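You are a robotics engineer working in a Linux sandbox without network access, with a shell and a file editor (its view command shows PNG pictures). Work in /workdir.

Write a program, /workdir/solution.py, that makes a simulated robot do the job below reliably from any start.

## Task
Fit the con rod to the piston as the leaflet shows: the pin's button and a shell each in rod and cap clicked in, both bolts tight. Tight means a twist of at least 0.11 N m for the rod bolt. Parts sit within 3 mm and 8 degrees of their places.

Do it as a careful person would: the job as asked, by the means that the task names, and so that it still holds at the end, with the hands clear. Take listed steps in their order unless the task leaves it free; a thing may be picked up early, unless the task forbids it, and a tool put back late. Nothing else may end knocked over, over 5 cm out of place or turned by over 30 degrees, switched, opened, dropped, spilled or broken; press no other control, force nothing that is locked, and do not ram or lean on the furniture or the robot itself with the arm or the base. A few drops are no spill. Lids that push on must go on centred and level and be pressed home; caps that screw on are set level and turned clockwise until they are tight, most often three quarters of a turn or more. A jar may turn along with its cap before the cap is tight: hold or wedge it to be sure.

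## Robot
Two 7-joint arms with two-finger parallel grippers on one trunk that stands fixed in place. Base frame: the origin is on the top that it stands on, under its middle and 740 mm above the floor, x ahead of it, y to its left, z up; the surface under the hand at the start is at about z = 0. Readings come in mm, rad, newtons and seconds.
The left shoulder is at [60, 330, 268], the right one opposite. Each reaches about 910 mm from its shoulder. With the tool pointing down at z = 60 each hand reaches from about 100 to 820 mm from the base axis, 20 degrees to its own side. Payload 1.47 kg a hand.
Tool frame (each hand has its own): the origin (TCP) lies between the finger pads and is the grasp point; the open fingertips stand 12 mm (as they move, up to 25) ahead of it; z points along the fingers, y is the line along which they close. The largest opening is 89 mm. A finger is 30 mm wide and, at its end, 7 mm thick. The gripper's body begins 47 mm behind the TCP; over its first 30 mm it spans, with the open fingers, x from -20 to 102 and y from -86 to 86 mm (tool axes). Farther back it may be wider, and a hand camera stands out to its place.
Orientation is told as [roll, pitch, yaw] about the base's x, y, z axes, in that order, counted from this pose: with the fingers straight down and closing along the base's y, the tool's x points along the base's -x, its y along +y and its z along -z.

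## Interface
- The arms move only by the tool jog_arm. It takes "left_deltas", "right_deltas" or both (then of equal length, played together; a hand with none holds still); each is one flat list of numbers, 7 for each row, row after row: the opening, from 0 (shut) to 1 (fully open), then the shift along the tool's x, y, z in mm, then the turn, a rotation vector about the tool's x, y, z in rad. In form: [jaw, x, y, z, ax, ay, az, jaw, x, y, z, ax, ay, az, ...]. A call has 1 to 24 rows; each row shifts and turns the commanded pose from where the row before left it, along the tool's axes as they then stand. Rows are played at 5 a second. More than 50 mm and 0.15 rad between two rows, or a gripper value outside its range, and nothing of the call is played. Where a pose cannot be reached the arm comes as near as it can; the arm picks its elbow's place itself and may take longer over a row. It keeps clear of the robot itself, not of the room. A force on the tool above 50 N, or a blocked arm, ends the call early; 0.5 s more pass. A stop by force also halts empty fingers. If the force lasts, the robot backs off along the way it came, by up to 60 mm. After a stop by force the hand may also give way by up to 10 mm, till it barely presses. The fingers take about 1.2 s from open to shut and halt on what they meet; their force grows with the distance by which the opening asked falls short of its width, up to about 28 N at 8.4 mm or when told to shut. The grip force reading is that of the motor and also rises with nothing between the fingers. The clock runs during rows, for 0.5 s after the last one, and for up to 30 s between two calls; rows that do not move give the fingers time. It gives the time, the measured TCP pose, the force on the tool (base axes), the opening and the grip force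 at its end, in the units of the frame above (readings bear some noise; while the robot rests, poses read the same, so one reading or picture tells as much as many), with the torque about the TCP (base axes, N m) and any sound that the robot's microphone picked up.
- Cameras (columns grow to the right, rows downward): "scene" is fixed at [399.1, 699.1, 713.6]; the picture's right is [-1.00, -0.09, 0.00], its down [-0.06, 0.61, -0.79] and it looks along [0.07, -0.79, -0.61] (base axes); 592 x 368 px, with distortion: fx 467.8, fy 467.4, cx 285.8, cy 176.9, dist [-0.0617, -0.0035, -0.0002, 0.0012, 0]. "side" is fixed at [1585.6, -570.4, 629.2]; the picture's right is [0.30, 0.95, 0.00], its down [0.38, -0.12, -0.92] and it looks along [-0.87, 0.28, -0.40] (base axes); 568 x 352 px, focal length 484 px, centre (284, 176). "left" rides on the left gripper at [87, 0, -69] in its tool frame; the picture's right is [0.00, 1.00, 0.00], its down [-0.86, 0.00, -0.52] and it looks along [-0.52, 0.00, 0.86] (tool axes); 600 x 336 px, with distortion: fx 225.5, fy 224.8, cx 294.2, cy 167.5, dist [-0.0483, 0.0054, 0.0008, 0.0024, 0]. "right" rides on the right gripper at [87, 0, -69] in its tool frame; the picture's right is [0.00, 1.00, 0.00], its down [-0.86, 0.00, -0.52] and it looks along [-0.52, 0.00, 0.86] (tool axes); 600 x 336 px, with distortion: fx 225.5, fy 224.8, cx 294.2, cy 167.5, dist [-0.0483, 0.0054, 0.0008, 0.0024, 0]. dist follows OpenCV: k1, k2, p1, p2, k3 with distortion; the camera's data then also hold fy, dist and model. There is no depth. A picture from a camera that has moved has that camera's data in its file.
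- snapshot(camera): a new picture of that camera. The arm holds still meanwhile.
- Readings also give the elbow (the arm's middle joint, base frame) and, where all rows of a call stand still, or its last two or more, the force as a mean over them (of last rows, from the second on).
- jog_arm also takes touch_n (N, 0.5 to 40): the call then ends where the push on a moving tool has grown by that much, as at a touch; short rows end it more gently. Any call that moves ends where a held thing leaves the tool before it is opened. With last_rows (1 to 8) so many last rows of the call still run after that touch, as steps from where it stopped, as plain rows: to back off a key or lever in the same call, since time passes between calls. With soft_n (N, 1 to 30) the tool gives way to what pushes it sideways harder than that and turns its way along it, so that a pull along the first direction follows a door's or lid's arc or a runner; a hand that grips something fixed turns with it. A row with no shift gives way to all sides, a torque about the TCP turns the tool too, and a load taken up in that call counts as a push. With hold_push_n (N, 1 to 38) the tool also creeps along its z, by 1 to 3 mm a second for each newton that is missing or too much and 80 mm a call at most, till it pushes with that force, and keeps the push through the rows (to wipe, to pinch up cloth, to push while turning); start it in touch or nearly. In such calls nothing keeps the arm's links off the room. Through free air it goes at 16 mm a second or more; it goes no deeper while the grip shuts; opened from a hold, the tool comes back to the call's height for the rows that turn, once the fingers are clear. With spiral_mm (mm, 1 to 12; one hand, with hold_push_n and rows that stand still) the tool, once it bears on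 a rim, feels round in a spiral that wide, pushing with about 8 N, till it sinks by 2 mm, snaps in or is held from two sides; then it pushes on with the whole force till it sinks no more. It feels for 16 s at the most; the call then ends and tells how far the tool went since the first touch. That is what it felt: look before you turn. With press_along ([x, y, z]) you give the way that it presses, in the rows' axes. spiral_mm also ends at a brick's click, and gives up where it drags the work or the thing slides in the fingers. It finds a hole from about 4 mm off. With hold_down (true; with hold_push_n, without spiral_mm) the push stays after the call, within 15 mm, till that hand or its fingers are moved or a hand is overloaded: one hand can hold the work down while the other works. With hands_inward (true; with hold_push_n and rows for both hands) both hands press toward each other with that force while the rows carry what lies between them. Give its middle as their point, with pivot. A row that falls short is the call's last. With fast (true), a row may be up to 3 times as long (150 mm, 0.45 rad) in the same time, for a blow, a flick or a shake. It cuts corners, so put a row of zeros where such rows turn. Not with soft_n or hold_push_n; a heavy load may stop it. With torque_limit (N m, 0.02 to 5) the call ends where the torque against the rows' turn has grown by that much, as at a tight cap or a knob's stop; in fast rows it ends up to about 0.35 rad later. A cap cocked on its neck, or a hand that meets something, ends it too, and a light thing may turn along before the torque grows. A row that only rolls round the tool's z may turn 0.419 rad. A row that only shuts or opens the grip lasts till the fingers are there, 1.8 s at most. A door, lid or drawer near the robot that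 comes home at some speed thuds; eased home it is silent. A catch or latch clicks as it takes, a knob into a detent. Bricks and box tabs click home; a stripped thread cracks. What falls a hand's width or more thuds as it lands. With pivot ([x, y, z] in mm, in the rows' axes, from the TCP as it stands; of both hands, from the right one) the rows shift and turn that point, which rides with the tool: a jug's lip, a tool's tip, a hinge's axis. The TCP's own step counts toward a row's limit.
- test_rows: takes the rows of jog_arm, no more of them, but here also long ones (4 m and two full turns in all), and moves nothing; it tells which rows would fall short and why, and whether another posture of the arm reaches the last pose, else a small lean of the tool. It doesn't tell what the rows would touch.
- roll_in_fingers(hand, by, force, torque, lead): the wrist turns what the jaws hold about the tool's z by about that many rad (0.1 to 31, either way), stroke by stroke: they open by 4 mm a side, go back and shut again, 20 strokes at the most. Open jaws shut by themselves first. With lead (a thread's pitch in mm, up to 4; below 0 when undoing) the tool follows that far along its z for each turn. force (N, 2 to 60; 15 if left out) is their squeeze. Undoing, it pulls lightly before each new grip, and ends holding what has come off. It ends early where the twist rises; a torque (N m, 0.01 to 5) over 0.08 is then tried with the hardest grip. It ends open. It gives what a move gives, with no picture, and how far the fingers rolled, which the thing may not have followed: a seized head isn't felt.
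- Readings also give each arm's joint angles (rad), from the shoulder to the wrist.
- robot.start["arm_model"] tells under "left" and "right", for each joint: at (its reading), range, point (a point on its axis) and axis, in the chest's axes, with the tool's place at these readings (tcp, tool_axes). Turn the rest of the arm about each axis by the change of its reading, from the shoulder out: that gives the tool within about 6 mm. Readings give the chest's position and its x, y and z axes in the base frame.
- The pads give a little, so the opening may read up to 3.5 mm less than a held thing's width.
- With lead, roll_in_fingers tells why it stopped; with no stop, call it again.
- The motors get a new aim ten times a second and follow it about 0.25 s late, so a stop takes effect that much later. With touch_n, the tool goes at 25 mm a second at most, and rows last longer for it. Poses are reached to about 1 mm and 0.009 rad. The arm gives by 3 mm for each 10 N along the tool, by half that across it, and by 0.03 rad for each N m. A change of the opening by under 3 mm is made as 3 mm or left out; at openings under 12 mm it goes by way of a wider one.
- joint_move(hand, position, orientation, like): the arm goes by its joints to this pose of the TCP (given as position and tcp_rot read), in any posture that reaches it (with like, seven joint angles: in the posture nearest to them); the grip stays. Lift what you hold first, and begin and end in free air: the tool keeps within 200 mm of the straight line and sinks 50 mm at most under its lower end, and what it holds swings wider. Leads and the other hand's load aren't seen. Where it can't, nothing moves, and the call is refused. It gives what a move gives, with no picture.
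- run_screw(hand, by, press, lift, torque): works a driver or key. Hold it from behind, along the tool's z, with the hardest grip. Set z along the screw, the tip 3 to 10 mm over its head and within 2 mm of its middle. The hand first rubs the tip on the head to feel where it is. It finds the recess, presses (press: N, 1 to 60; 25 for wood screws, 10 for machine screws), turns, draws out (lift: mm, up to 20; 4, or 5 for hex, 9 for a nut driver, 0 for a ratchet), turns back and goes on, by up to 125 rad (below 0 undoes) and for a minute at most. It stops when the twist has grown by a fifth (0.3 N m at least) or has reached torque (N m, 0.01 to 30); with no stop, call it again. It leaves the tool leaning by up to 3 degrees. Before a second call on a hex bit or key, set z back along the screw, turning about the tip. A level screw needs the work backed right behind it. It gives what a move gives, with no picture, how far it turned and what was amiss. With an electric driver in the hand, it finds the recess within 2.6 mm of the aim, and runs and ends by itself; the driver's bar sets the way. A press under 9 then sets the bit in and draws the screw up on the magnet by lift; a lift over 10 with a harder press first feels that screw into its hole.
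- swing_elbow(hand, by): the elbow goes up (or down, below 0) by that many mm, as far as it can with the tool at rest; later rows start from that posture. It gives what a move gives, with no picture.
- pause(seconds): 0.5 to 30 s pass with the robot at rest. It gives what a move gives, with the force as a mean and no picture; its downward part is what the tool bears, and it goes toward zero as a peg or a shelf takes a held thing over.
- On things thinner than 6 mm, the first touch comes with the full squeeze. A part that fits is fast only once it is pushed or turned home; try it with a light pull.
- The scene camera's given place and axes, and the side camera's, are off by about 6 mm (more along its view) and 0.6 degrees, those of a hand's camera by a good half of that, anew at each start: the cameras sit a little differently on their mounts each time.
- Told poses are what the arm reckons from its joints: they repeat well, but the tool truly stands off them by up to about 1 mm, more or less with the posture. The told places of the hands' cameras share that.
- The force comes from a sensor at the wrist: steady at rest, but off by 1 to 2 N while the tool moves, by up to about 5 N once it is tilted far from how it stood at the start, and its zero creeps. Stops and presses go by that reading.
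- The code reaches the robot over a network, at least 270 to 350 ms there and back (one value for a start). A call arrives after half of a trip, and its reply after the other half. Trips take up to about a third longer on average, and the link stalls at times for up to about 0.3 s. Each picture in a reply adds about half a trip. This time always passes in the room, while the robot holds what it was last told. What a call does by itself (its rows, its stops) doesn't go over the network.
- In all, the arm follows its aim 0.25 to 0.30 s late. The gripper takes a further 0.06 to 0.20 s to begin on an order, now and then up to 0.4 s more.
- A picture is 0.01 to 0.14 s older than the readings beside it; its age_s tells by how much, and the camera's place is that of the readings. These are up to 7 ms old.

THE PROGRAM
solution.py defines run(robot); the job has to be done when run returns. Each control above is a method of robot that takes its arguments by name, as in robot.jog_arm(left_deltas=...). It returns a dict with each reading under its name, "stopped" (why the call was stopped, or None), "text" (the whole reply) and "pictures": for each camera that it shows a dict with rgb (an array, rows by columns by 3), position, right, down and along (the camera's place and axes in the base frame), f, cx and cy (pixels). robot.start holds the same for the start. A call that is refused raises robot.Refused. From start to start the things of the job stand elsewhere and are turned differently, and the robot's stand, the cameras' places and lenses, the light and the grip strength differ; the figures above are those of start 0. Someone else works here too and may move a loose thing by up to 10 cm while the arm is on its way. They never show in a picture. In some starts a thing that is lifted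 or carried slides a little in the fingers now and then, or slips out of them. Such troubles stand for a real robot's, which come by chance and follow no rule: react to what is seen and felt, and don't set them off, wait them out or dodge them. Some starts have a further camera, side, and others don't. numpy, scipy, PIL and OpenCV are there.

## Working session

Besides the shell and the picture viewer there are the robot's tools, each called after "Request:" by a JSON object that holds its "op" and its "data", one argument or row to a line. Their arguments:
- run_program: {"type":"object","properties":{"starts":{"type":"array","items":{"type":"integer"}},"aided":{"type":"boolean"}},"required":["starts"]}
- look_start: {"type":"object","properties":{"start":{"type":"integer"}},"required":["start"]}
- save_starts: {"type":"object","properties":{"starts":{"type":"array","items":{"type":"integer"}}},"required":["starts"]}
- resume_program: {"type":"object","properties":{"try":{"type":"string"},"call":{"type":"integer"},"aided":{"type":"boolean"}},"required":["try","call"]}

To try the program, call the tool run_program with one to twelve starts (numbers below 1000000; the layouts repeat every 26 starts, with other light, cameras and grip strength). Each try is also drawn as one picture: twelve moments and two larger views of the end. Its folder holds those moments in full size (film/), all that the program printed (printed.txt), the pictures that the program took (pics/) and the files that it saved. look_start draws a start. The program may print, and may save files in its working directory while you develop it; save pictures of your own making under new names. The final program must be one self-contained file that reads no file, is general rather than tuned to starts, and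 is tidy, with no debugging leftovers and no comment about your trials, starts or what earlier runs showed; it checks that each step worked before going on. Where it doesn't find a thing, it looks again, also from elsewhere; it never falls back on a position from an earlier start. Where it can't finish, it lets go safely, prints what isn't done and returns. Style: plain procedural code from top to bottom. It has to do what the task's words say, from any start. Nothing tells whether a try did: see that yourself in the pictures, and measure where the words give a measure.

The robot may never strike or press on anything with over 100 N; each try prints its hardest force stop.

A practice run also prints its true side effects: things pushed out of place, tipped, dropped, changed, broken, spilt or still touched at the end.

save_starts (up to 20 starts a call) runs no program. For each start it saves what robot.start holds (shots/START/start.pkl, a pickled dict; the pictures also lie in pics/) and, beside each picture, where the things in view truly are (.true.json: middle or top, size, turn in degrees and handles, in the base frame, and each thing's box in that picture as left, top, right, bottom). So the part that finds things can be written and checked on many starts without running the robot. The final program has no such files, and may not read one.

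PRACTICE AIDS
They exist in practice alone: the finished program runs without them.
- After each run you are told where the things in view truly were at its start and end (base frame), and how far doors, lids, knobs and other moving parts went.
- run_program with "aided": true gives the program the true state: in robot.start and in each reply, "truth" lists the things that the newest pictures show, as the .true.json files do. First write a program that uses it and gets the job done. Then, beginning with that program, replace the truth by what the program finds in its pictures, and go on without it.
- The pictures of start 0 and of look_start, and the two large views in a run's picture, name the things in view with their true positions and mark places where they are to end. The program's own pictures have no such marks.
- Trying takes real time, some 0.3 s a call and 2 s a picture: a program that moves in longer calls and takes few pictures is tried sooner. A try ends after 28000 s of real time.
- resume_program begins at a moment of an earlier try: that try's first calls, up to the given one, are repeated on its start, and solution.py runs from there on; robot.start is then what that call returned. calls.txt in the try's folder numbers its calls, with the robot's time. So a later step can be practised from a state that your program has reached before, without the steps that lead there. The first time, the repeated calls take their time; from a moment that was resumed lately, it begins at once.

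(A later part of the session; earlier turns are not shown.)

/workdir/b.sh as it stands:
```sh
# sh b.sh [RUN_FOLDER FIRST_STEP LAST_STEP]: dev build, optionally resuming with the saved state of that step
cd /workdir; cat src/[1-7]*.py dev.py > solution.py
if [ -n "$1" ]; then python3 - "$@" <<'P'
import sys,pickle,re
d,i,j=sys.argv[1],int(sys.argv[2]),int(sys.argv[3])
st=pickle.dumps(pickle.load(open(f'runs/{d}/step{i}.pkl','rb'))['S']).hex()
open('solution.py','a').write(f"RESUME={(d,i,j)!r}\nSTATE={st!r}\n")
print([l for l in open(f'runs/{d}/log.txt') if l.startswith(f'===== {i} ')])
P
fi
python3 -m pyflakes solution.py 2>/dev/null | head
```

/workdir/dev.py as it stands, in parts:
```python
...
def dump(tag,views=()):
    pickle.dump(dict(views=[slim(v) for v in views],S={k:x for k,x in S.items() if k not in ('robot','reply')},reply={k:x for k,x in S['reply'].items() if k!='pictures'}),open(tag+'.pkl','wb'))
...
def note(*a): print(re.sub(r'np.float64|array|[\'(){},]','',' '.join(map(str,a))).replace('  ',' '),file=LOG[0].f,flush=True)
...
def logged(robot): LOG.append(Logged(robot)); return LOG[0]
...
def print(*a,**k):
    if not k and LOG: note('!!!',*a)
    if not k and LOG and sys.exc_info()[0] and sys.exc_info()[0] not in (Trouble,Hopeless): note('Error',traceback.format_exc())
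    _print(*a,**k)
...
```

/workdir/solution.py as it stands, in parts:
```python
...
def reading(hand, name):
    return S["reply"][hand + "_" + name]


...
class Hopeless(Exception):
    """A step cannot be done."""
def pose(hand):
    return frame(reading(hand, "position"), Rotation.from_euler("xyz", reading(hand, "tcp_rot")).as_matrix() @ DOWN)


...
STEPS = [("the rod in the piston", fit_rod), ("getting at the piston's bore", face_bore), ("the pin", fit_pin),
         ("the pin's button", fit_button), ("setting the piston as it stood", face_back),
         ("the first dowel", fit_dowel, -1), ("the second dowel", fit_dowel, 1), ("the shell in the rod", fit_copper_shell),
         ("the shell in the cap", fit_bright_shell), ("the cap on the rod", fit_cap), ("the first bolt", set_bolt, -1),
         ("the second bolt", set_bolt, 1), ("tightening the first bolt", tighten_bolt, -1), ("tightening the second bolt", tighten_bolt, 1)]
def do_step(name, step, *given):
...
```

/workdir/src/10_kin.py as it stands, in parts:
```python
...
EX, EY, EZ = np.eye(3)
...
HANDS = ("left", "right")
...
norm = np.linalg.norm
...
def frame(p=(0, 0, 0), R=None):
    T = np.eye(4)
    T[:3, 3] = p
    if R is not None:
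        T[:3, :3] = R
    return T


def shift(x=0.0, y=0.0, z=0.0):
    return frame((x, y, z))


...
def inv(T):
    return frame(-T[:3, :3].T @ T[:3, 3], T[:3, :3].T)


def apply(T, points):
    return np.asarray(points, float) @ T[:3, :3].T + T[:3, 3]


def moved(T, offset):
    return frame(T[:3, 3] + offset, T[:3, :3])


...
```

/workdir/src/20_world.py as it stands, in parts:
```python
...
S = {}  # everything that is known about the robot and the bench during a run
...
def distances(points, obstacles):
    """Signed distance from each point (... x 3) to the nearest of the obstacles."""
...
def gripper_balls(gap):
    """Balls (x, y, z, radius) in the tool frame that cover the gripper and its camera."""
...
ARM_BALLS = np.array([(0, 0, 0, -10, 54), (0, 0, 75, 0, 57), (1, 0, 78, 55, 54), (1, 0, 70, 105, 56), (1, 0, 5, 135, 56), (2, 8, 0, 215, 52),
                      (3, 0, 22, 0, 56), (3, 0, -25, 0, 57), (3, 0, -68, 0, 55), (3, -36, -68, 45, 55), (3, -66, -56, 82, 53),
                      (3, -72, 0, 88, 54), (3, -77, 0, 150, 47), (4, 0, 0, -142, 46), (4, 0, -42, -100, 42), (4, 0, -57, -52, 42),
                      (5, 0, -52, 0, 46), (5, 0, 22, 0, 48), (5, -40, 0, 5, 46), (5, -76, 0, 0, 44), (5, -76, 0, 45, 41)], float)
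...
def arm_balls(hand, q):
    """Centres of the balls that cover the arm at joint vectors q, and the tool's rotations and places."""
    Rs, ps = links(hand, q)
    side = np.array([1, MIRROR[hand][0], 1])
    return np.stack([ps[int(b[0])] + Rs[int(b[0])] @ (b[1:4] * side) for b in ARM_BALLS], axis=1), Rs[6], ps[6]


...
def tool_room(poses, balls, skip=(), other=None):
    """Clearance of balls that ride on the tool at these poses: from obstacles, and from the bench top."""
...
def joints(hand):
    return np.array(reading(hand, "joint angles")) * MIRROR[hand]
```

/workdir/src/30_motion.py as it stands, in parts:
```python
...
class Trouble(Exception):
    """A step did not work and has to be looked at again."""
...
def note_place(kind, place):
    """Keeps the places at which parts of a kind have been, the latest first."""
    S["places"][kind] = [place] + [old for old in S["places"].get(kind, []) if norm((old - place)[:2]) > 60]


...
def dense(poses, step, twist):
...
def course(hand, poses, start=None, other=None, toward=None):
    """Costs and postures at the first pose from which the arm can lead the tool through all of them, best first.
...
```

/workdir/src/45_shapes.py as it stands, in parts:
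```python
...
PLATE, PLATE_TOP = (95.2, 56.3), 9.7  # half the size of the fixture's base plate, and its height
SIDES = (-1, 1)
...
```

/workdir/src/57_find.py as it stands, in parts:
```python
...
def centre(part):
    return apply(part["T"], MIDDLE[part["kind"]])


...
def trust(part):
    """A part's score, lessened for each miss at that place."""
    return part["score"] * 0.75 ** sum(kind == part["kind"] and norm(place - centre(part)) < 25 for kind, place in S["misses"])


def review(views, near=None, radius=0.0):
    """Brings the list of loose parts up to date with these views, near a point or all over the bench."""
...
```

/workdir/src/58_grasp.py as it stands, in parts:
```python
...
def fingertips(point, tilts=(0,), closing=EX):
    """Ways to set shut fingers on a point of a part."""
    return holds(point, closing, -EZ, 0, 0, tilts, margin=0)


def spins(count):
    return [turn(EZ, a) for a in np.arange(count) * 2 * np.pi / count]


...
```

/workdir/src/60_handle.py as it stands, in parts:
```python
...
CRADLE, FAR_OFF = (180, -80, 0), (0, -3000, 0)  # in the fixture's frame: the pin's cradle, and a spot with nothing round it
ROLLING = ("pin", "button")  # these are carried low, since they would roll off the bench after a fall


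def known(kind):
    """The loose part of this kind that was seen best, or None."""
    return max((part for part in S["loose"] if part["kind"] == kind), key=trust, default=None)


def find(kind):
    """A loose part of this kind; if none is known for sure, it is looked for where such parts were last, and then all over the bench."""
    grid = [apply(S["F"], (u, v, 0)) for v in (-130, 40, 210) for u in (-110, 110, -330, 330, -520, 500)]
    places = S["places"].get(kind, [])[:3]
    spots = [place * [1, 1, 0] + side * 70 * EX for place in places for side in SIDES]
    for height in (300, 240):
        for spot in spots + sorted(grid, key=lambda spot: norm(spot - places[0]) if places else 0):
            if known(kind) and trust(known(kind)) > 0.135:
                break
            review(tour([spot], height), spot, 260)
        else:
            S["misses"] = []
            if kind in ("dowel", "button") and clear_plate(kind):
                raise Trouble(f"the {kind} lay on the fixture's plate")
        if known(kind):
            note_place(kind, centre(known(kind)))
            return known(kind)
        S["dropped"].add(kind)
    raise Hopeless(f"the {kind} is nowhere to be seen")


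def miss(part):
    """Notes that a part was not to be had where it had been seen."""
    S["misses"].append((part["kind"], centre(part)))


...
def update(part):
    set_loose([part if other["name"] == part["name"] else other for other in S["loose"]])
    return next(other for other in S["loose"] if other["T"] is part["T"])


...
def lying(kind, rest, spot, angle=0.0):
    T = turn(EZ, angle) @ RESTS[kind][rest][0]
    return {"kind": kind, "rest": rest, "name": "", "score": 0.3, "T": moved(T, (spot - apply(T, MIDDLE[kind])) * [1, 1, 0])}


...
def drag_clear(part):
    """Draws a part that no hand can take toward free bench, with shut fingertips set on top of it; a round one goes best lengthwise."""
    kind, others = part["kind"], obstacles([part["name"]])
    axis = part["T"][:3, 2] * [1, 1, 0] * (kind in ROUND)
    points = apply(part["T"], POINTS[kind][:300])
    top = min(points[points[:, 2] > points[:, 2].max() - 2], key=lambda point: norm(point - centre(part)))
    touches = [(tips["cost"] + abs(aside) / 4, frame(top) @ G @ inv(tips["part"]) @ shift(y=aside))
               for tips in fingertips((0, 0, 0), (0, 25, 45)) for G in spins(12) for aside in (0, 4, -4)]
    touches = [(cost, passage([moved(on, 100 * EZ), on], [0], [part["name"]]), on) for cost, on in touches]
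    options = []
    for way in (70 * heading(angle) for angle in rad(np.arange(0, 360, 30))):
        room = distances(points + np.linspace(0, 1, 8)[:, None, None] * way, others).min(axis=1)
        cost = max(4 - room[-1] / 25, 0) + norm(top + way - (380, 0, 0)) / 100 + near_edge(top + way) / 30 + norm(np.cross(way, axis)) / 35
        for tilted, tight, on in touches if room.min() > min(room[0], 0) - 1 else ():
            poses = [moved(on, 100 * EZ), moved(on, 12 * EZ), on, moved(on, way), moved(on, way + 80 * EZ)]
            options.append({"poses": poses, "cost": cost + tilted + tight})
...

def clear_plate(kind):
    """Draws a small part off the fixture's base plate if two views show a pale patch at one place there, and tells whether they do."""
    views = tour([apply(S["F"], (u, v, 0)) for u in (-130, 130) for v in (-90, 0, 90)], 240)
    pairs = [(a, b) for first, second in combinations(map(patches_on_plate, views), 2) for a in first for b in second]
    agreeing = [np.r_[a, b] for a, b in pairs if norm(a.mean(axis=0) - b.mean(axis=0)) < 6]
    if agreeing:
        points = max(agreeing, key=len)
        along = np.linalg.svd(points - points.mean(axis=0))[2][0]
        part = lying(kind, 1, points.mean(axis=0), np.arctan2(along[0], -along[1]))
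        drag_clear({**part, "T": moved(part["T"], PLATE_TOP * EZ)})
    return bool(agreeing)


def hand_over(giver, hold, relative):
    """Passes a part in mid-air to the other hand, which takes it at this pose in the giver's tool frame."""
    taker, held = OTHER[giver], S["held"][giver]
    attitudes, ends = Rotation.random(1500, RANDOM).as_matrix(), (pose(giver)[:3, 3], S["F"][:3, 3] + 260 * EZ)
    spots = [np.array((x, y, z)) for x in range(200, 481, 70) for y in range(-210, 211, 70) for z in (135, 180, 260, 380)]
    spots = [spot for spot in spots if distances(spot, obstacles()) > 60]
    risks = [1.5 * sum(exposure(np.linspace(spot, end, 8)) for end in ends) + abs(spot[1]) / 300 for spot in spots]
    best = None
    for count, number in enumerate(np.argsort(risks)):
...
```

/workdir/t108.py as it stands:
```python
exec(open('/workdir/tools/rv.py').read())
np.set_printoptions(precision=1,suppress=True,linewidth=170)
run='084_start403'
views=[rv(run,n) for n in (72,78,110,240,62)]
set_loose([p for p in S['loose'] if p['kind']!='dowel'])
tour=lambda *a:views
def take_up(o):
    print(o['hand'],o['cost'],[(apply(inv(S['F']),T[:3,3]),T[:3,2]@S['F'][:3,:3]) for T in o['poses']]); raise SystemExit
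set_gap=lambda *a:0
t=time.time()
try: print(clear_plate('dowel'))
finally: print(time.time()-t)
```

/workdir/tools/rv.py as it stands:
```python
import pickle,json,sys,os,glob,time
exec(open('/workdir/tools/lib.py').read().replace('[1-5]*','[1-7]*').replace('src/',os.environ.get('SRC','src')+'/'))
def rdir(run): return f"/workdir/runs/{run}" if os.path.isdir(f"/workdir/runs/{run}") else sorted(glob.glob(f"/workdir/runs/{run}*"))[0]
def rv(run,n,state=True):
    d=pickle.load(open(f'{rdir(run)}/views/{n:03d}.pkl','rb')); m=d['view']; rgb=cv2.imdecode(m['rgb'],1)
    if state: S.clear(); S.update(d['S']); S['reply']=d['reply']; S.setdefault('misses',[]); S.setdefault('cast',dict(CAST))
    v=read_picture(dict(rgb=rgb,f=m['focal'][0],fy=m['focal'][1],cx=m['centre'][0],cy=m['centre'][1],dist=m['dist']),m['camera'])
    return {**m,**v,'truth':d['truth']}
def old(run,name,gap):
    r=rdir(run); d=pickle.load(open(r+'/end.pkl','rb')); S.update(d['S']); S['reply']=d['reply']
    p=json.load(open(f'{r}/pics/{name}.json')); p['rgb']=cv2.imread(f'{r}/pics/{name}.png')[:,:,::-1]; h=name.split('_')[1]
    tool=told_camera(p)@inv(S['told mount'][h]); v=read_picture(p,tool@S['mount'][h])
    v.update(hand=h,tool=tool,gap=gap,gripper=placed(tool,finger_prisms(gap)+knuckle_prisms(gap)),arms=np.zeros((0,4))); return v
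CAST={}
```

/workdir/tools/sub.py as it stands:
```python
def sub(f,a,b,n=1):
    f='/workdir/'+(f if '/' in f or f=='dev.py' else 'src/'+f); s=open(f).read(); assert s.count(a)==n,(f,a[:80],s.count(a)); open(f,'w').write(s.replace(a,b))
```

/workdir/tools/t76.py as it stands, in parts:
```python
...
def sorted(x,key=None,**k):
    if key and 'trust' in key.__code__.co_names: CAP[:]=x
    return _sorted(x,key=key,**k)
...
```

```bash
cd /workdir && cat > t110.py <<'P'
exec(open('/workdir/tools/rv.py').read())
np.set_printoptions(precision=1,suppress=True,linewidth=170)
v=rv('086_start403',29); T=v['tool']; F=S['F']
print(inv(F)@T)
for z in (146,100,58,46):
    X=moved(T,(z-T[2,3])*EZ); b=gripper_balls(0); c=apply(X,b[:,:3])
    for name,sol in S['obstacles'].items():
        d=distances(c,sol)-b[:,3]; i=d.argmin()
        if d[i]<12: print(z,name,d[i].round(1),b[i],apply(inv(F),c[i]))
    cen,R,p=arm_balls('right',joints('right')[None]); cen=cen+(z-T[2,3])*EZ
    print(z,[(n,(distances(cen,s)-ARM_BALLS[:,4]).min().round()) for n,s in S['obstacles'].items() if (distances(cen,s)-ARM_BALLS[:,4]).min()<30])
cv2.imwrite('v/a.png',cv2.resize(v['rgb'][...,::-1].astype(np.uint8),None,fx=1.5,fy=1.5))
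P
python3 t110.py; ls runs/086_start403/film
```

```text
[[  0.2  -1.   -0.2  88.1]
 [ -0.7  -0.3   0.7 -24.6]
 [ -0.7  -0.   -0.7 146.4]
 [  0.    0.    0.    1. ]]
146 posts 2.4 [-6.   8.  10.3  4. ] [ 77.4 -15.5 143. ]
146 [('right pedestal', np.float64(-11.0))]
100 posts 2.4 [-6.   8.  10.3  4. ] [ 77.4 -15.5  97. ]
100 [('right pedestal', np.float64(-57.0))]
58 posts 2.4 [-6.   8.  10.3  4. ] [ 77.4 -15.5  55. ]
58 [('right pedestal', np.float64(-99.0))]
46 posts 2.4 [-6.   8.  10.3  4. ] [ 77.4 -15.5  43. ]
46 [('right pedestal', np.float64(-101.0))]
00_1905s.png
01_1905s.png
02_2005s.png
03_2005s.png
04_2005s.png
05_2111s.png
06_2111s.png
07_2224s.png
08_2224s.png
09_2224s.png
10_2338s.png
11_2338s.png
```

View /workdir/v/a.png

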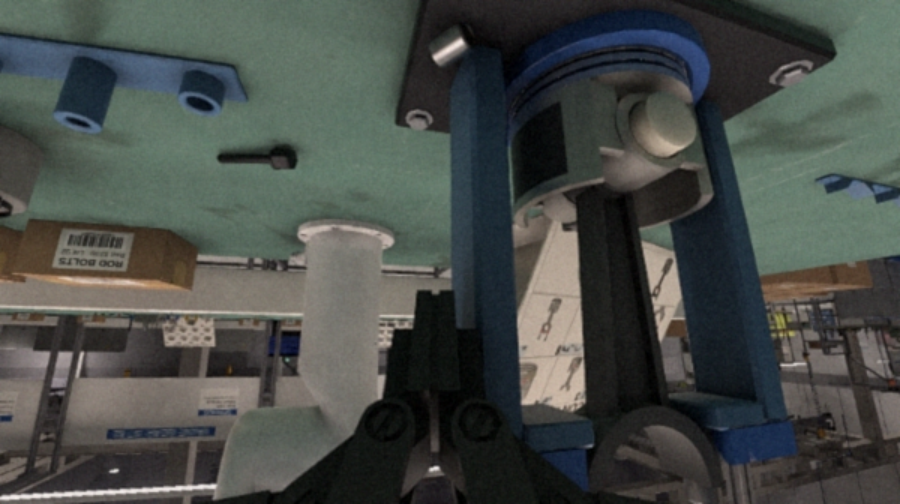

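```bash
cd /workdir && cat > t111.py <<'P'
exec(open('/workdir/tools/rv.py').read())
v=rv('086_start403',29); print([t for t in v['truth'] if 'dowel' in t['name']])
P
python3 t111.py; grep -B8 drag_clear runs/086_start403/log.txt | tail -9 | cut -c1-150; grep -h -B5 '# drag_clear' runs/0[67]*/log.txt | grep -A1 touc | cut -c1-140 | head -40
```

```text
[{'name': 'ring dowel', 'centre': [337.0, -115.0, 18.0], 'size': [12.0, 11.0, 16.0], 'yaw': 99.0, 'tilt': 90, 'foot_top_z': [10.0, 25.0]}, {'name': 'ring dowel', 'centre': [406.0, -209.0, 196.0], 'size': [12.0, 11.0, 16.0], 'yaw': -17.0, 'tilt': 2, 'foot_top_z': [188.0, 204.0]}]
214 joint r [260.3 -107.2 156.4] f [0.2 -0.2 -0.6] g 0.0  dq 0.00
215 joint r [336.0 -104.7 146.3] f [-2.5 1.2 0.2] g 0.0  dq 0.04
216 snapshot right
217 jog_a r r: 5 [335.8 -105.0 59.0] f [-2.4 2.3 1.3] g 0.0  
218 jog_a r r: 10 touc: 5 [336.1 -105.0 56.9] f [-0.4 0.8 -1.3] g 0.0 stopped in row 3 right hand: touch 
219 jog_a r r: 24 hold: 4 pres: [0.71 0.0 0.71] [277.5 -70.3 27.8] f [2.9 -2.3 5.3] g 0.0  
220 jog_a r r: 4 [275.5 -70.4 105.7] f [0.3 -0.2 -0.9] g 0.0  
221 jog_a r r: 1 [278.1 -70.4 108.0] f [0.2 -0.2 -0.8] g 0.0  
  # drag_clear dowel [ 337. -115.  16.] 8s
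220 jog_a r r: 10 touc: 3 [299.0 -312.1 58.2] f [-0.1 -0.4 0.9] g 0.0 stopped in row 3 right hand: touch 
221 jog_a r r: 24 hold: 4 pres: [0.0 0.0 1.0] [238.4 -278.7 58.4] f [1.0 -0.5 3.7] g 0.0  
--
253 jog_a r r: 10 touc: 3 [258.2 -283.2 48.9] f [0.3 -0.4 0.1] g 0.0 stopped in row 7 right hand: touch 
254 jog_a r r: 24 hold: 4 pres: [0.0 0.0 1.0] [198.7 -247.6 46.3] f [2.0 -0.8 3.7] g 0.0  
--
655 jog_a r r: 10 touc: 3 [212.7 -258.1 58.4] f [0.1 -0.3 -0.3] g 0.0 stopped in row 3 right hand: touch 
656 jog_a r r: 24 hold: 4 pres: [0.0 0.0 1.0] [249.4 -318.1 55.4] f [0.2 -0.6 -0.8] g 0.0  
--
1011 jog_a r r: 10 touc: 3 [235.9 -285.6 40.7] f [1.4 -0.1 0.2] g 0.0 stopped in row 10 right hand: touch 
1012 jog_a r r: 24 hold: 4 pres: [0.0 0.0 1.0] [296.2 -321.4 41.0] f [0.0 0.1 3.6] g 0.0 [heard: snap] 
--
1142 jog_a l l: 10 touc: 3 [-274.3 0.8 38.5] f [-0.5 0.3 -1.6] g 0.0  
1143 jog_a l l: 24 hold: 4 pres: [0.0 0.0 1.0] [-215.0 33.7 24.8] f [-2.9 -1.5 1.6] g 0.0  
--
480 jog_a r r: 10 touc: 3 [106.6 -232.5 44.2] f [0.5 -0.8 1.1] g 0.0 stopped in row 7 right hand: touch 
481 jog_a r r: 24 hold: 4 pres: [0.71 0.0 0.71] [166.5 -199.3 27.8] f [-2.0 -1.5 4.5] g 0.0  
--
524 jog_a r r: 10 touc: 3 [371.0 -183.9 44.4] f [0.5 0.4 0.7] g 0.0 stopped in row 7 right hand: touch 
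525 jog_a r r: 24 hold: 4 pres: [0.42 0.0 0.91] [405.2 -123.8 28.6] f [-1.0 -1.9 4.0] g 0.0  
--
541 jog_a r r: 10 touc: 3 [389.8 -172.9 44.4] f [0.5 0.1 0.7] g 0.0 stopped in row 7 right hand: touch 
542 jog_a r r: 24 hold: 4 pres: [0.42 0.0 0.91] [424.9 -112.7 32.2] f [0.8 0.0 0.2] g 0.0  
--
557 jog_a r r: 10 touc: 3 [424.2 -144.2 44.6] f [0.3 0.0 0.5] g 0.0 stopped in row 7 right hand: touch 
558 jog_a r r: 24 hold: 4 pres: [0.42 0.0 0.91] [363.6 -178.8 28.7] f [0.6 1.5 1.5] g 0.0  
--
632 jog_a r r: 10 touc: 3 [422.1 -144.0 44.3] f [0.7 0.5 0.5] g 0.0 stopped in row 7 right hand: touch 
633 jog_a r r: 24 hold: 4 pres: [0.42 0.0 0.91] [350.9 -144.6 28.5] f [2.6 -0.1 4.0] g 0.0  
--
647 jog_a r r: 10 touc: 3 [410.4 -150.4 44.5] f [-0.2 -0.1 0.7] g 0.0 stopped in row 7 right hand: touch 
648 jog_a r r: 24 hold: 4 pres: [0.42 0.0 0.91] [445.6 -88.3 43.9] f [-0.7 -1.4 4.5] g 0.0  
--
158 jog_a l l: 10 touc: 8 [356.2 -68.2 53.3] f [0.8 2.8 -0.6] g 0.0  
159 jog_a l l: 15 touc: 8 [353.3 -71.6 53.2] f [1.5 3.3 -0.6] g 0.0 stopped in row 12 left hand: touch 
160 jog_a l l: 9 [373.4 -52.6 108.0] f [0.4 2.5 -0.6] g 0.0  
--
213 jog_a l l: 10 touc: 3 [-46.8 79.3 47.6] f [0.1 1.0 1.2] g 0.0 stopped in row 7 left hand: touch 
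214 jog_a l l: 24 hold: 4 pres: [0.71 0.0 0.71] [-80.7 141.5 28.6] f [-0.2 0.9 0.1] g 0.0  
--
```

```bash
cd /workdir && cat > t112.py <<'P'
exec(open('/workdir/tools/rv.py').read())
np.set_printoptions(precision=1,suppress=True,linewidth=170)
v=rv('086_start403',29); F=S['F']; top=np.array([337.,-115,23.])
b=gripper_balls(0); res=[]
for tilt in (0,25,45,60,70):
  for tips in fingertips((0,0,0),(tilt,)):
    for G in spins(24):
      for aside in (0,4,-4):
        on=frame(top)@G@inv(tips['part'])@shift(y=aside); P=np.array(dense([moved(on,100*EZ),on],12,.1))
        a,lo=tool_room(P,b[b[:,3]<5]); w=np.min(tool_room(P,b[b[:,3]>=5]))
        if min(a.min(),w)>1.5: res.append((round(float(a.min()),1),round(float(w),1),tilt,aside,(on[:3,2]@F[:3,:3]).round(1).tolist(),'cam up' if on[2,0]>0 else 'cam down',[round(float(c[0]),1) for c in (course(h,[moved(on,100*EZ),on])[0] for h in HANDS) if len(c)]))
for r in sorted(res,reverse=True)[:25]: print(r)
P
python3 t112.py
```

```text
(5.2, 7.4, 70, -4, [-0.7, -0.7, -0.3], 'cam up', [1.0, 3.0])
(4.7, 19.0, 70, 4, [-0.2, 0.9, -0.3], 'cam up', [0.6, 1.1])
(4.2, 12.2, 70, 4, [0.0, 0.9, -0.3], 'cam up', [0.8, 1.3])
(4.0, 11.3, 70, -4, [-0.5, -0.8, -0.3], 'cam up', [3.9])
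(3.6, 20.3, 60, -4, [-0.8, -0.4, -0.5], 'cam up', [0.7, 0.8])
(3.6, 3.1, 70, -4, [-0.8, -0.5, -0.3], 'cam up', [])
(2.8, 14.4, 60, -4, [-0.6, -0.6, -0.5], 'cam up', [1.0, 1.1])
(2.7, 11.6, 70, 4, [-0.5, 0.8, -0.3], 'cam up', [0.8, 0.8])
(2.5, 22.1, 60, 4, [-0.2, 0.8, -0.5], 'cam up', [0.5, 0.7])
(2.5, 8.6, 70, 0, [0.0, 0.9, -0.3], 'cam up', [0.8, 1.3])
(2.4, 3.2, 70, -4, [-0.2, -0.9, -0.3], 'cam up', [])
(2.0, 6.1, 60, -4, [-0.4, -0.7, -0.5], 'cam up', [])
(1.6, 24.4, 60, -4, [-0.8, -0.2, -0.5], 'cam up', [0.6, 0.7])
(1.6, 20.2, 60, 4, [0.0, 0.9, -0.5], 'cam up', [0.6, 0.9])
(1.6, 12.4, 70, -4, [-0.9, -0.2, -0.3], 'cam up', [1.6, 2.1])
```

```bash
cd /workdir && python3 - <<'P'
exec(open('tools/sub.py').read())
sub('60_handle.py','''for tips in fingertips((0, 0, 0), (0, 25, 45)) for G in spins(12) for aside in (0, 4, -4)]''','''for tips in fingertips((0, 0, 0), (0, 25, 45, 70)) for G in spins(12) for aside in (0, 4, -4)]''')
P
python3 t108.py
cat > mk403b.py <<'P'

def run(robot):
    robot=logged(robot)
    S.update(pickle.loads(bytes.fromhex(STATE))); S.update(robot=robot,reply=robot.start); S['aim']={h:pose(h) for h in HANDS}; S['jaw']={h:reading(h,'finger_gap')/89 for h in HANDS}
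    try:
        for S['failures'] in (0,4,5):
            if not clear_plate('dowel'): break
        else: raise Hopeless('still there')
        do_step(*STEPS[6])
    except Hopeless as e: print('HOPELESS',e)
    finally: note('===== end'); dump('end')
MAXCALLS=230
P
sh b.sh 085_start403 6 7; cat mk403b.py >> solution.py
```

```text
left 8.009569548639577 [(array([ 85.7, -34.2, 141.2]), array([-0.2,  0.9, -0.3])), (array([ 85.7, -34.2,  53.2]), array([-0.2,  0.9, -0.3])), (array([ 85.7, -34.2,  41.2]), array([-0.2,  0.9, -0.3])), (array([135.1, -83.7,  41.2]), array([-0.2,  0.9, -0.3])), (array([135.1, -83.7, 121.2]), array([-0.2,  0.9, -0.3]))]
1.5913653373718262
['===== 6 the second dowel call 47 40s\n']
```

Request:
{"op": "resume_program", "data": {
  "try": "082_start403",
  "call": 1004,
  "aided": true
}}

```text
start 403: the program ran to its end; ended at 2325 s after 230 calls; force stops 0; side effects: none; picture: runs/087_start403/film.png
truly, at the start (base frame, mm): con rod middle [666.0, -241.0, 12.0], turned 31.0 degrees; gudgeon pin middle [312.0, 0.0, 26.0], turned 135.0 degrees; rod cap middle [377.0, -348.0, 17.0], turned -173.0 degrees; ring dowel middle [234.0, -258.0, 8.0], turned 28.0 degrees; pin button middle [312.0, -99.0, 9.0], turned -96.0 degrees; copper bearing shell middle [784.0, -334.0, 13.0], turned -167.0 degrees; bright bearing shell middle [452.0, -84.0, 13.0], turned -42.0 degrees; rod bolt middle [157.0, -139.0, 6.0], turned 91.0 degrees; rod bolt middle [279.0, 174.0, 6.0], turned 159.0 degrees; leaflet middle [323.0, -609.0, 133.0], turned 114.0 degrees; slipper piston middle [382.0, -184.0, 45.0], turned 135.0 degrees
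truly, at the end (base frame, mm): con rod middle [382.0, -185.0, 115.0], turned -45.0 degrees; rod cap middle [375.0, -348.0, 17.0], turned -172.0 degrees; ring dowel middle [321.0, -98.0, 6.0], turned -54.0 degrees; ring dowel middle [406.0, -209.0, 196.0], turned -17.0 degrees; pin button middle [404.0, -161.0, 54.0], turned 135.0 degrees; copper bearing shell middle [784.0, -334.0, 13.0], turned -167.0 degrees; bright bearing shell middle [452.0, -84.0, 13.0], turned -42.0 degrees; rod bolt middle [157.0, -139.0, 6.0], turned 91.0 degrees; rod bolt middle [279.0, 174.0, 6.0], turned 159.0 degrees; slipper piston middle [381.0, -184.0, 45.0], turned 135.0 degrees; leaflet middle [323.0, -609.0, 133.0], turned 114.0 degrees
the second dowel: the dowel lies otherwise than it seemed; trying again
HOPELESS call limit
```

```bash
cd /workdir && cp v/clean_082.py solution.py; f=$(ls -d runs/*_start403 | tail -1)/log.txt; grep -B5 drag_clear $f | cut -c1-170;  grep -nE '!!!|# identify|# take|# press|# put|=====' $f | cut -c1-170 | head -40; grep -E '# review' $f | grep -o 'dow[01] [0-9]*' | tr '\n' ';'
```

```text
38 jog_a l l: 5 [345.6 -98.7 54.2] f [0.3 0.2 -0.1] g 0.0  
39 jog_a l l: 11 touc: 5 [345.2 -99.0 45.9] f [0.3 0.3 0.9] g 0.0 stopped in row 7 left hand: touch 
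40 jog_a l l: 24 hold: 4 pres: [-0.94 0.0 0.34] [346.0 -29.4 22.8] f [0.1 -2.4 4.2] g 0.0  
41 jog_a l l: 4 [345.5 -27.3 101.7] f [0.6 -0.1 -0.1] g 0.0  
42 jog_a l l: 1 [346.7 -29.3 102.9] f [0.6 0.1 -0.3] g 0.0  
  # drag_clear dowel [ 337. -115.  16.] 12s
--
85 snapshot left
86 jog_a l l: 5 [345.5 -100.3 52.7] f [0.6 0.4 -0.3] g 0.0  
87 jog_a l l: 10 touc: 5 [345.3 -100.2 45.8] f [0.4 0.7 1.1] g 0.0 stopped in row 7 left hand: touch 
88 jog_a l l: 24 hold: 4 pres: [-0.94 0.0 0.34] [284.6 -64.7 26.7] f [0.6 0.3 -0.5] g 0.0  
89 jog_a l l: 4 [283.7 -64.6 107.0] f [0.3 0.5 -0.5] g 0.0  
  # drag_clear dowel [ 337. -112.  16.] 12s
130:===== 6 the second dowel call 127 75s
193:  # identify dowel 1 0.14 [ 324. -102.  6.] [-0. -0.2 -0. ] TRUE [-2.8 4.4 -0. ] tilt 90/90 [0.29 0.31 0.59 0.62] 
194:!!! the second dowel: the dowel lies otherwise than it seemed; trying again
249:!!! HOPELESS call limit
250:===== end
dow1 10;dow1 16;dow1 16;dow1 16;dow1 21;dow1 24;dow1 14;dow1 18;dow1 18;dow1 18;dow1 16;dow1 26;
```

```bash
cd /workdir && sed -n '178,250p' runs/087_start403/log.txt | grep -v joint | cut -c1-150; python3 - <<'P'
exec(open('tools/sub.py').read())
s=open('src/60_handle.py').read()
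a=s.index('def find(kind):'); b=s.index('def miss(part):')
s=s[:a]+'''def search(kind, spots, height):
    """Looks at spots until a part of this kind is known for sure, and tells whether it came to that."""
    for spot in spots:
        if known(kind) and trust(known(kind)) > SURE:
            break
        review(tour([spot], height), spot, 260)
    return known(kind) and trust(known(kind)) > SURE


def find(kind):
    """A loose part of this kind; if none is known for sure, it is looked for where such parts were last, and then all over the bench."""
    places = S["places"].get(kind, [])[:3]
    near = [place * [1, 1, 0] + side * 70 * EX for place in places for side in SIDES]
    grid = [apply(S["F"], (u, v, 0)) for v in (-130, 40, 210) for u in (-110, 110, -330, 330, -520, 500)]
    for height in (300, 240):
        if not search(kind, near, height) and places and kind in ("dowel", "button") and clear_plate(kind):
            raise Trouble(f"the {kind} lay on the fixture's plate")
        if not search(kind, sorted(grid, key=lambda spot: norm(spot - places[0]) if places else 0), height):
            S["misses"] = []
        if known(kind):
            note_place(kind, centre(known(kind)))
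            return known(kind)
        S["dropped"].add(kind)
    raise Hopeless(f"the {kind} is nowhere to be seen")


'''+s[b:]
a=s.index('def clear_plate(kind):'); b=s.index('def hand_over(')
s=s[:a]+'''def clear_plate(kind):
    """Draws a small part off the fixture's base plate if two views show a pale patch at one place there, and tells whether it did."""
    views = tour([apply(S["F"], (u, v, 0)) for u in (-130, 130) for v in (-90, 0, 90)], 240)
    pairs = [(a, b) for first, second in combinations(map(patches_on_plate, views), 2) for a in first for b in second]
    for points in sorted((np.r_[a, b] for a, b in pairs if norm(a.mean(axis=0) - b.mean(axis=0)) < 6), key=len, reverse=True):
        along = np.linalg.svd(points - points.mean(axis=0), full_matrices=False)[2][0]
        part = lying(kind, 1, points.mean(axis=0), np.arctan2(along[0], -along[1]))
        part["T"] = moved(part["T"], PLATE_TOP * EZ)
        if trust(part) > SURE:
            drag_clear(part)
            return True
    return False


'''+s[b:]
s=s.replace('''since they would roll off the bench after a fall
''','''since they would roll off the bench after a fall
SURE = 0.135  # the trust in a seen part that ends the search for it
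''')
open('src/60_handle.py','w').write(s)
P
python3 t108.py
```

```text
170 snapshot left
  # review [bri0 67 bol0 57 cap0 25 bol0 25 cop0 25 dow1 24] 
171 jog_a r r: 2 [285.1 -459.9 437.8] f [-0.1 -0.4 0.0] g 32.4  
181 jog_a r r: 2 [313.9 -90.1 142.8] f [0.5 0.3 -0.3] g 32.4  
182 snapshot right
  # review [bri0 51 cap0 25 bol0 25 bol0 25 cop0 25 dow1 14] 
  # identify dowel 1 0.14 [ 324. -102.  6.] [-0. -0.2 -0. ] TRUE [-2.8 4.4 -0. ] tilt 90/90 [0.29 0.31 0.59 0.62] 
!!! the second dowel: the dowel lies otherwise than it seemed; trying again
185 jog_a r r: 2 [251.2 -60.5 196.4] f [0.3 -0.2 -0.2] g 88.4  
186 snapshot right
  # review [bol0 60 bri0 46 cap0 25 bol0 25 cop0 25] 
192 snapshot right
  # review [bri0 69 bol0 57 bol0 41 cop0 25 cap0 13 dow1 18] 
199 snapshot right
  # review [cap0 51 bol0 39 bol0 25 cop0 25 dow1 18 bri0 11] 
204 snapshot right
  # review [cap0 54 bol0 39 bol0 25 cop0 25 bri0 17 dow1 18] 
210 snapshot right
  # review [bol0 60 cap0 52 bri0 39 bol0 25 cop0 25 dow1 16] 
224 snapshot left
  # review [bri0 65 bol0 57 cap0 25 bol0 25 cop0 25 dow1 26] 
225 jog_a l l: 2 [433.0 -13.8 196.6] f [0.3 0.5 -0.5] g 32.0  
!!! HOPELESS call limit
===== end
left 8.009569548639577 [(array([ 85.7, -34.2, 141.2]), array([-0.2,  0.9, -0.3])), (array([ 85.7, -34.2,  53.2]), array([-0.2,  0.9, -0.3])), (array([ 85.7, -34.2,  41.2]), array([-0.2,  0.9, -0.3])), (array([135.1, -83.7,  41.2]), array([-0.2,  0.9, -0.3])), (array([135.1, -83.7, 121.2]), array([-0.2,  0.9, -0.3]))]
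1.751039743423462
```

```bash
cd /workdir && ls && cat c.sh && cat b.sh && cmp solution.py v/clean_082.py; diff -r src src_bak_082 | head -300
```

```text
b.sh
base.py
c.sh
cal
dev.py
exp.py
exp_jm.py
exp_lib.py
mk317.py
mk360.py
mk403.py
mk403b.py
pics
runs
shots
solution.py
src
src_bak_033
src_bak_036
src_bak_039
src_bak_041
src_bak_046
src_bak_049
src_bak_055
src_bak_070
src_bak_073
src_bak_076
src_bak_078
src_bak_082
src_bak_feed
start0
t100.py
t101.py
t102.py
t103.py
t104.py
t105.py
t106.py
t107.py
t108.py
t109.py
t110.py
t111.py
t112.py
t90.py
t91.py
t92.py
t93.py
t94.py
t95.py
t96.py
t97.py
t98.py
t99.py
tools
v
cd /workdir; cat src/[1-7]*.py > solution.py; python3 -m pyflakes solution.py
python3 - <<'P'
import ast,re
s=open('solution.py').read(); t=ast.parse(s)
names=[n.name for n in t.body if isinstance(n,(ast.FunctionDef,ast.ClassDef))]
for n in t.body:
    if isinstance(n,ast.Assign):
        names+=[x.id for tg in n.targets for x in ast.walk(tg) if isinstance(x,ast.Name)]
print('unused:',[n for n in names if len(re.findall(r'\b'+n+r'\b',s))<2],'dups:',[n for n in set(names) if names.count(n)>1],'lines',s.count('\n'),'longest',max(map(len,s.split('\n'))))
print(re.findall(r'.*(?:open\(|pickle|truth|print\().*',s))
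P
# sh b.sh [RUN_FOLDER FIRST_STEP LAST_STEP]: dev build, optionally resuming with the saved state of that step
cd /workdir; cat src/[1-7]*.py dev.py > solution.py
if [ -n "$1" ]; then python3 - "$@" <<'P'
import sys,pickle,re
d,i,j=sys.argv[1],int(sys.argv[2]),int(sys.argv[3])
st=pickle.dumps(pickle.load(open(f'runs/{d}/step{i}.pkl','rb'))['S']).hex()
open('solution.py','a').write(f"RESUME={(d,i,j)!r}\nSTATE={st!r}\n")
print([l for l in open(f'runs/{d}/log.txt') if l.startswith(f'===== {i} ')])
P
fi
python3 -m pyflakes solution.py 2>/dev/null | head
diff -r src/10_kin.py src_bak_082/10_kin.py
5,6d4
< from itertools import combinations
< 
diff -r src/45_shapes.py src_bak_082/45_shapes.py
9d8
< PLATE, PLATE_TOP = (95.2, 56.3), 9.7  # half the size of the fixture's base plate, and its height
33c32
<     found = [cuboid(*np.outer(PLATE, SIDES), (0, PLATE_TOP)), tube(PLATE_TOP, 21.6, 50, 42.5)]
---
>     found = [cuboid((-95.2, 95.2), (-56.3, 56.3), (0, 9.7)), tube(9.7, 21.6, 50, 42.5)]
35,36c34,35
<         found += [tube(PLATE_TOP, 11.8, 7.9, 0, (s * 82, t * 43)) for t in SIDES]
<         found += [cuboid((s * 56.8, s * 70.7), (-15.8, 15.8), (PLATE_TOP, 170.6)), cuboid((s * 29.6, s * 56.8), (-15.8, 15.8), (163.1, 170.6)),
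---
>         found += [tube(9.7, 11.8, 7.9, 0, (s * 82, t * 43)) for t in SIDES]
>         found += [cuboid((s * 56.8, s * 70.7), (-15.8, 15.8), (9.7, 170.6)), cuboid((s * 29.6, s * 56.8), (-15.8, 15.8), (163.1, 170.6)),
diff -r src/57_find.py src_bak_082/57_find.py
60,70d59
< def patches_on_plate(view):
<     """The pale patches that a view shows on the fixture's dark base plate, each as points at the height of a fallen part's top."""
<     screws = [p for solid in S["obstacles"]["posts"][1:5] for p in solid_prisms(solid)]
<     covered = arm_mask(view) | silhouette(view, standing(["fixture"]) + placed(S["F"], PRISMS["fixture"][1:]) + screws)
<     top = silhouette(view, placed(S["F"], [cuboid(*np.outer(PLATE, SIDES), (PLATE_TOP, PLATE_TOP))]))
<     free, bright = cv2.erode(top & ~covered, np.ones((7, 7), np.uint8)) > 0, colours(view)[2]
<     labels, count = ndimage.label(free & (bright > np.median(bright[free]) + 0.5) if free.any() else free)
<     patches = [np.argwhere(labels == number + 1)[:, ::-1] for number in range(count)]
<     return [sight(view, pixels, PLATE_TOP + 12) for pixels in patches if len(pixels) > 15]
< 
< 
diff -r src/60_handle.py src_bak_082/60_handle.py
8d7
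< SURE = 0.135  # the trust in a seen part that ends the search for it
16,24d14
< def search(kind, spots, height):
<     """Looks at spots until a part of this kind is known for sure, and tells whether it came to that."""
<     for spot in spots:
<         if known(kind) and trust(known(kind)) > SURE:
<             break
<         review(tour([spot], height), spot, 260)
<     return known(kind) and trust(known(kind)) > SURE
< 
< 
27,28d16
<     places = S["places"].get(kind, [])[:3]
<     near = [place * [1, 1, 0] + side * 70 * EX for place in places for side in SIDES]
29a18,19
>     places = S["places"].get(kind, [])[:3]
>     spots = [place * [1, 1, 0] + side * 70 * EX for place in places for side in SIDES]
31,33c21,25
<         if not search(kind, near, height) and places and kind in ("dowel", "button") and clear_plate(kind):
<             raise Trouble(f"the {kind} lay on the fixture's plate")
<         if not search(kind, sorted(grid, key=lambda spot: norm(spot - places[0]) if places else 0), height):
---
>         for spot in spots + sorted(grid, key=lambda spot: norm(spot - places[0]) if places else 0):
>             if known(kind) and trust(known(kind)) > 0.135:
>                 break
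>             review(tour([spot], height), spot, 260)
>         else:
220,221c212
<     touches = [(tips["cost"] + abs(aside) / 4, frame(top) @ G @ inv(tips["part"]) @ shift(y=aside))
<                for tips in fingertips((0, 0, 0), (0, 25, 45, 70)) for G in spins(12) for aside in (0, 4, -4)]
---
>     touches = [(tips["cost"], frame(top) @ G @ inv(tips["part"])) for tips in fingertips((0, 0, 0), (0, 25, 45)) for G in spins(12)]
239,241c230,231
<             line(hand, moved(on, -8 * EZ), step=2, touch_n=5)
<             rows = [np.zeros(7)] * 6 + rows_between(hand, on, there, 4)
<             play(hand, rows, hold_push_n=9 if kind == "rod" else 4, press_along=(-EZ @ on[:3, :3]).tolist())
---
>             line(hand, moved(on, -8 * EZ), step=2, touch_n=3)
>             play(hand, rows_between(hand, on, there, 3), hold_push_n=9 if kind == "rod" else 4, press_along=(-EZ @ on[:3, :3]).tolist())
247,260d236
< 
< 
< def clear_plate(kind):
<     """Draws a small part off the fixture's base plate if two views show a pale patch at one place there, and tells whether it did."""
<     views = tour([apply(S["F"], (u, v, 0)) for u in (-130, 130) for v in (-90, 0, 90)], 240)
<     pairs = [(a, b) for first, second in combinations(map(patches_on_plate, views), 2) for a in first for b in second]
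<     for points in sorted((np.r_[a, b] for a, b in pairs if norm(a.mean(axis=0) - b.mean(axis=0)) < 6), key=len, reverse=True):
<         along = np.linalg.svd(points - points.mean(axis=0), full_matrices=False)[2][0]
<         part = lying(kind, 1, points.mean(axis=0), np.arctan2(along[0], -along[1]))
<         part["T"] = moved(part["T"], PLATE_TOP * EZ)
<         if trust(part) > SURE:
<             drag_clear(part)
<             return True
<     return False
```

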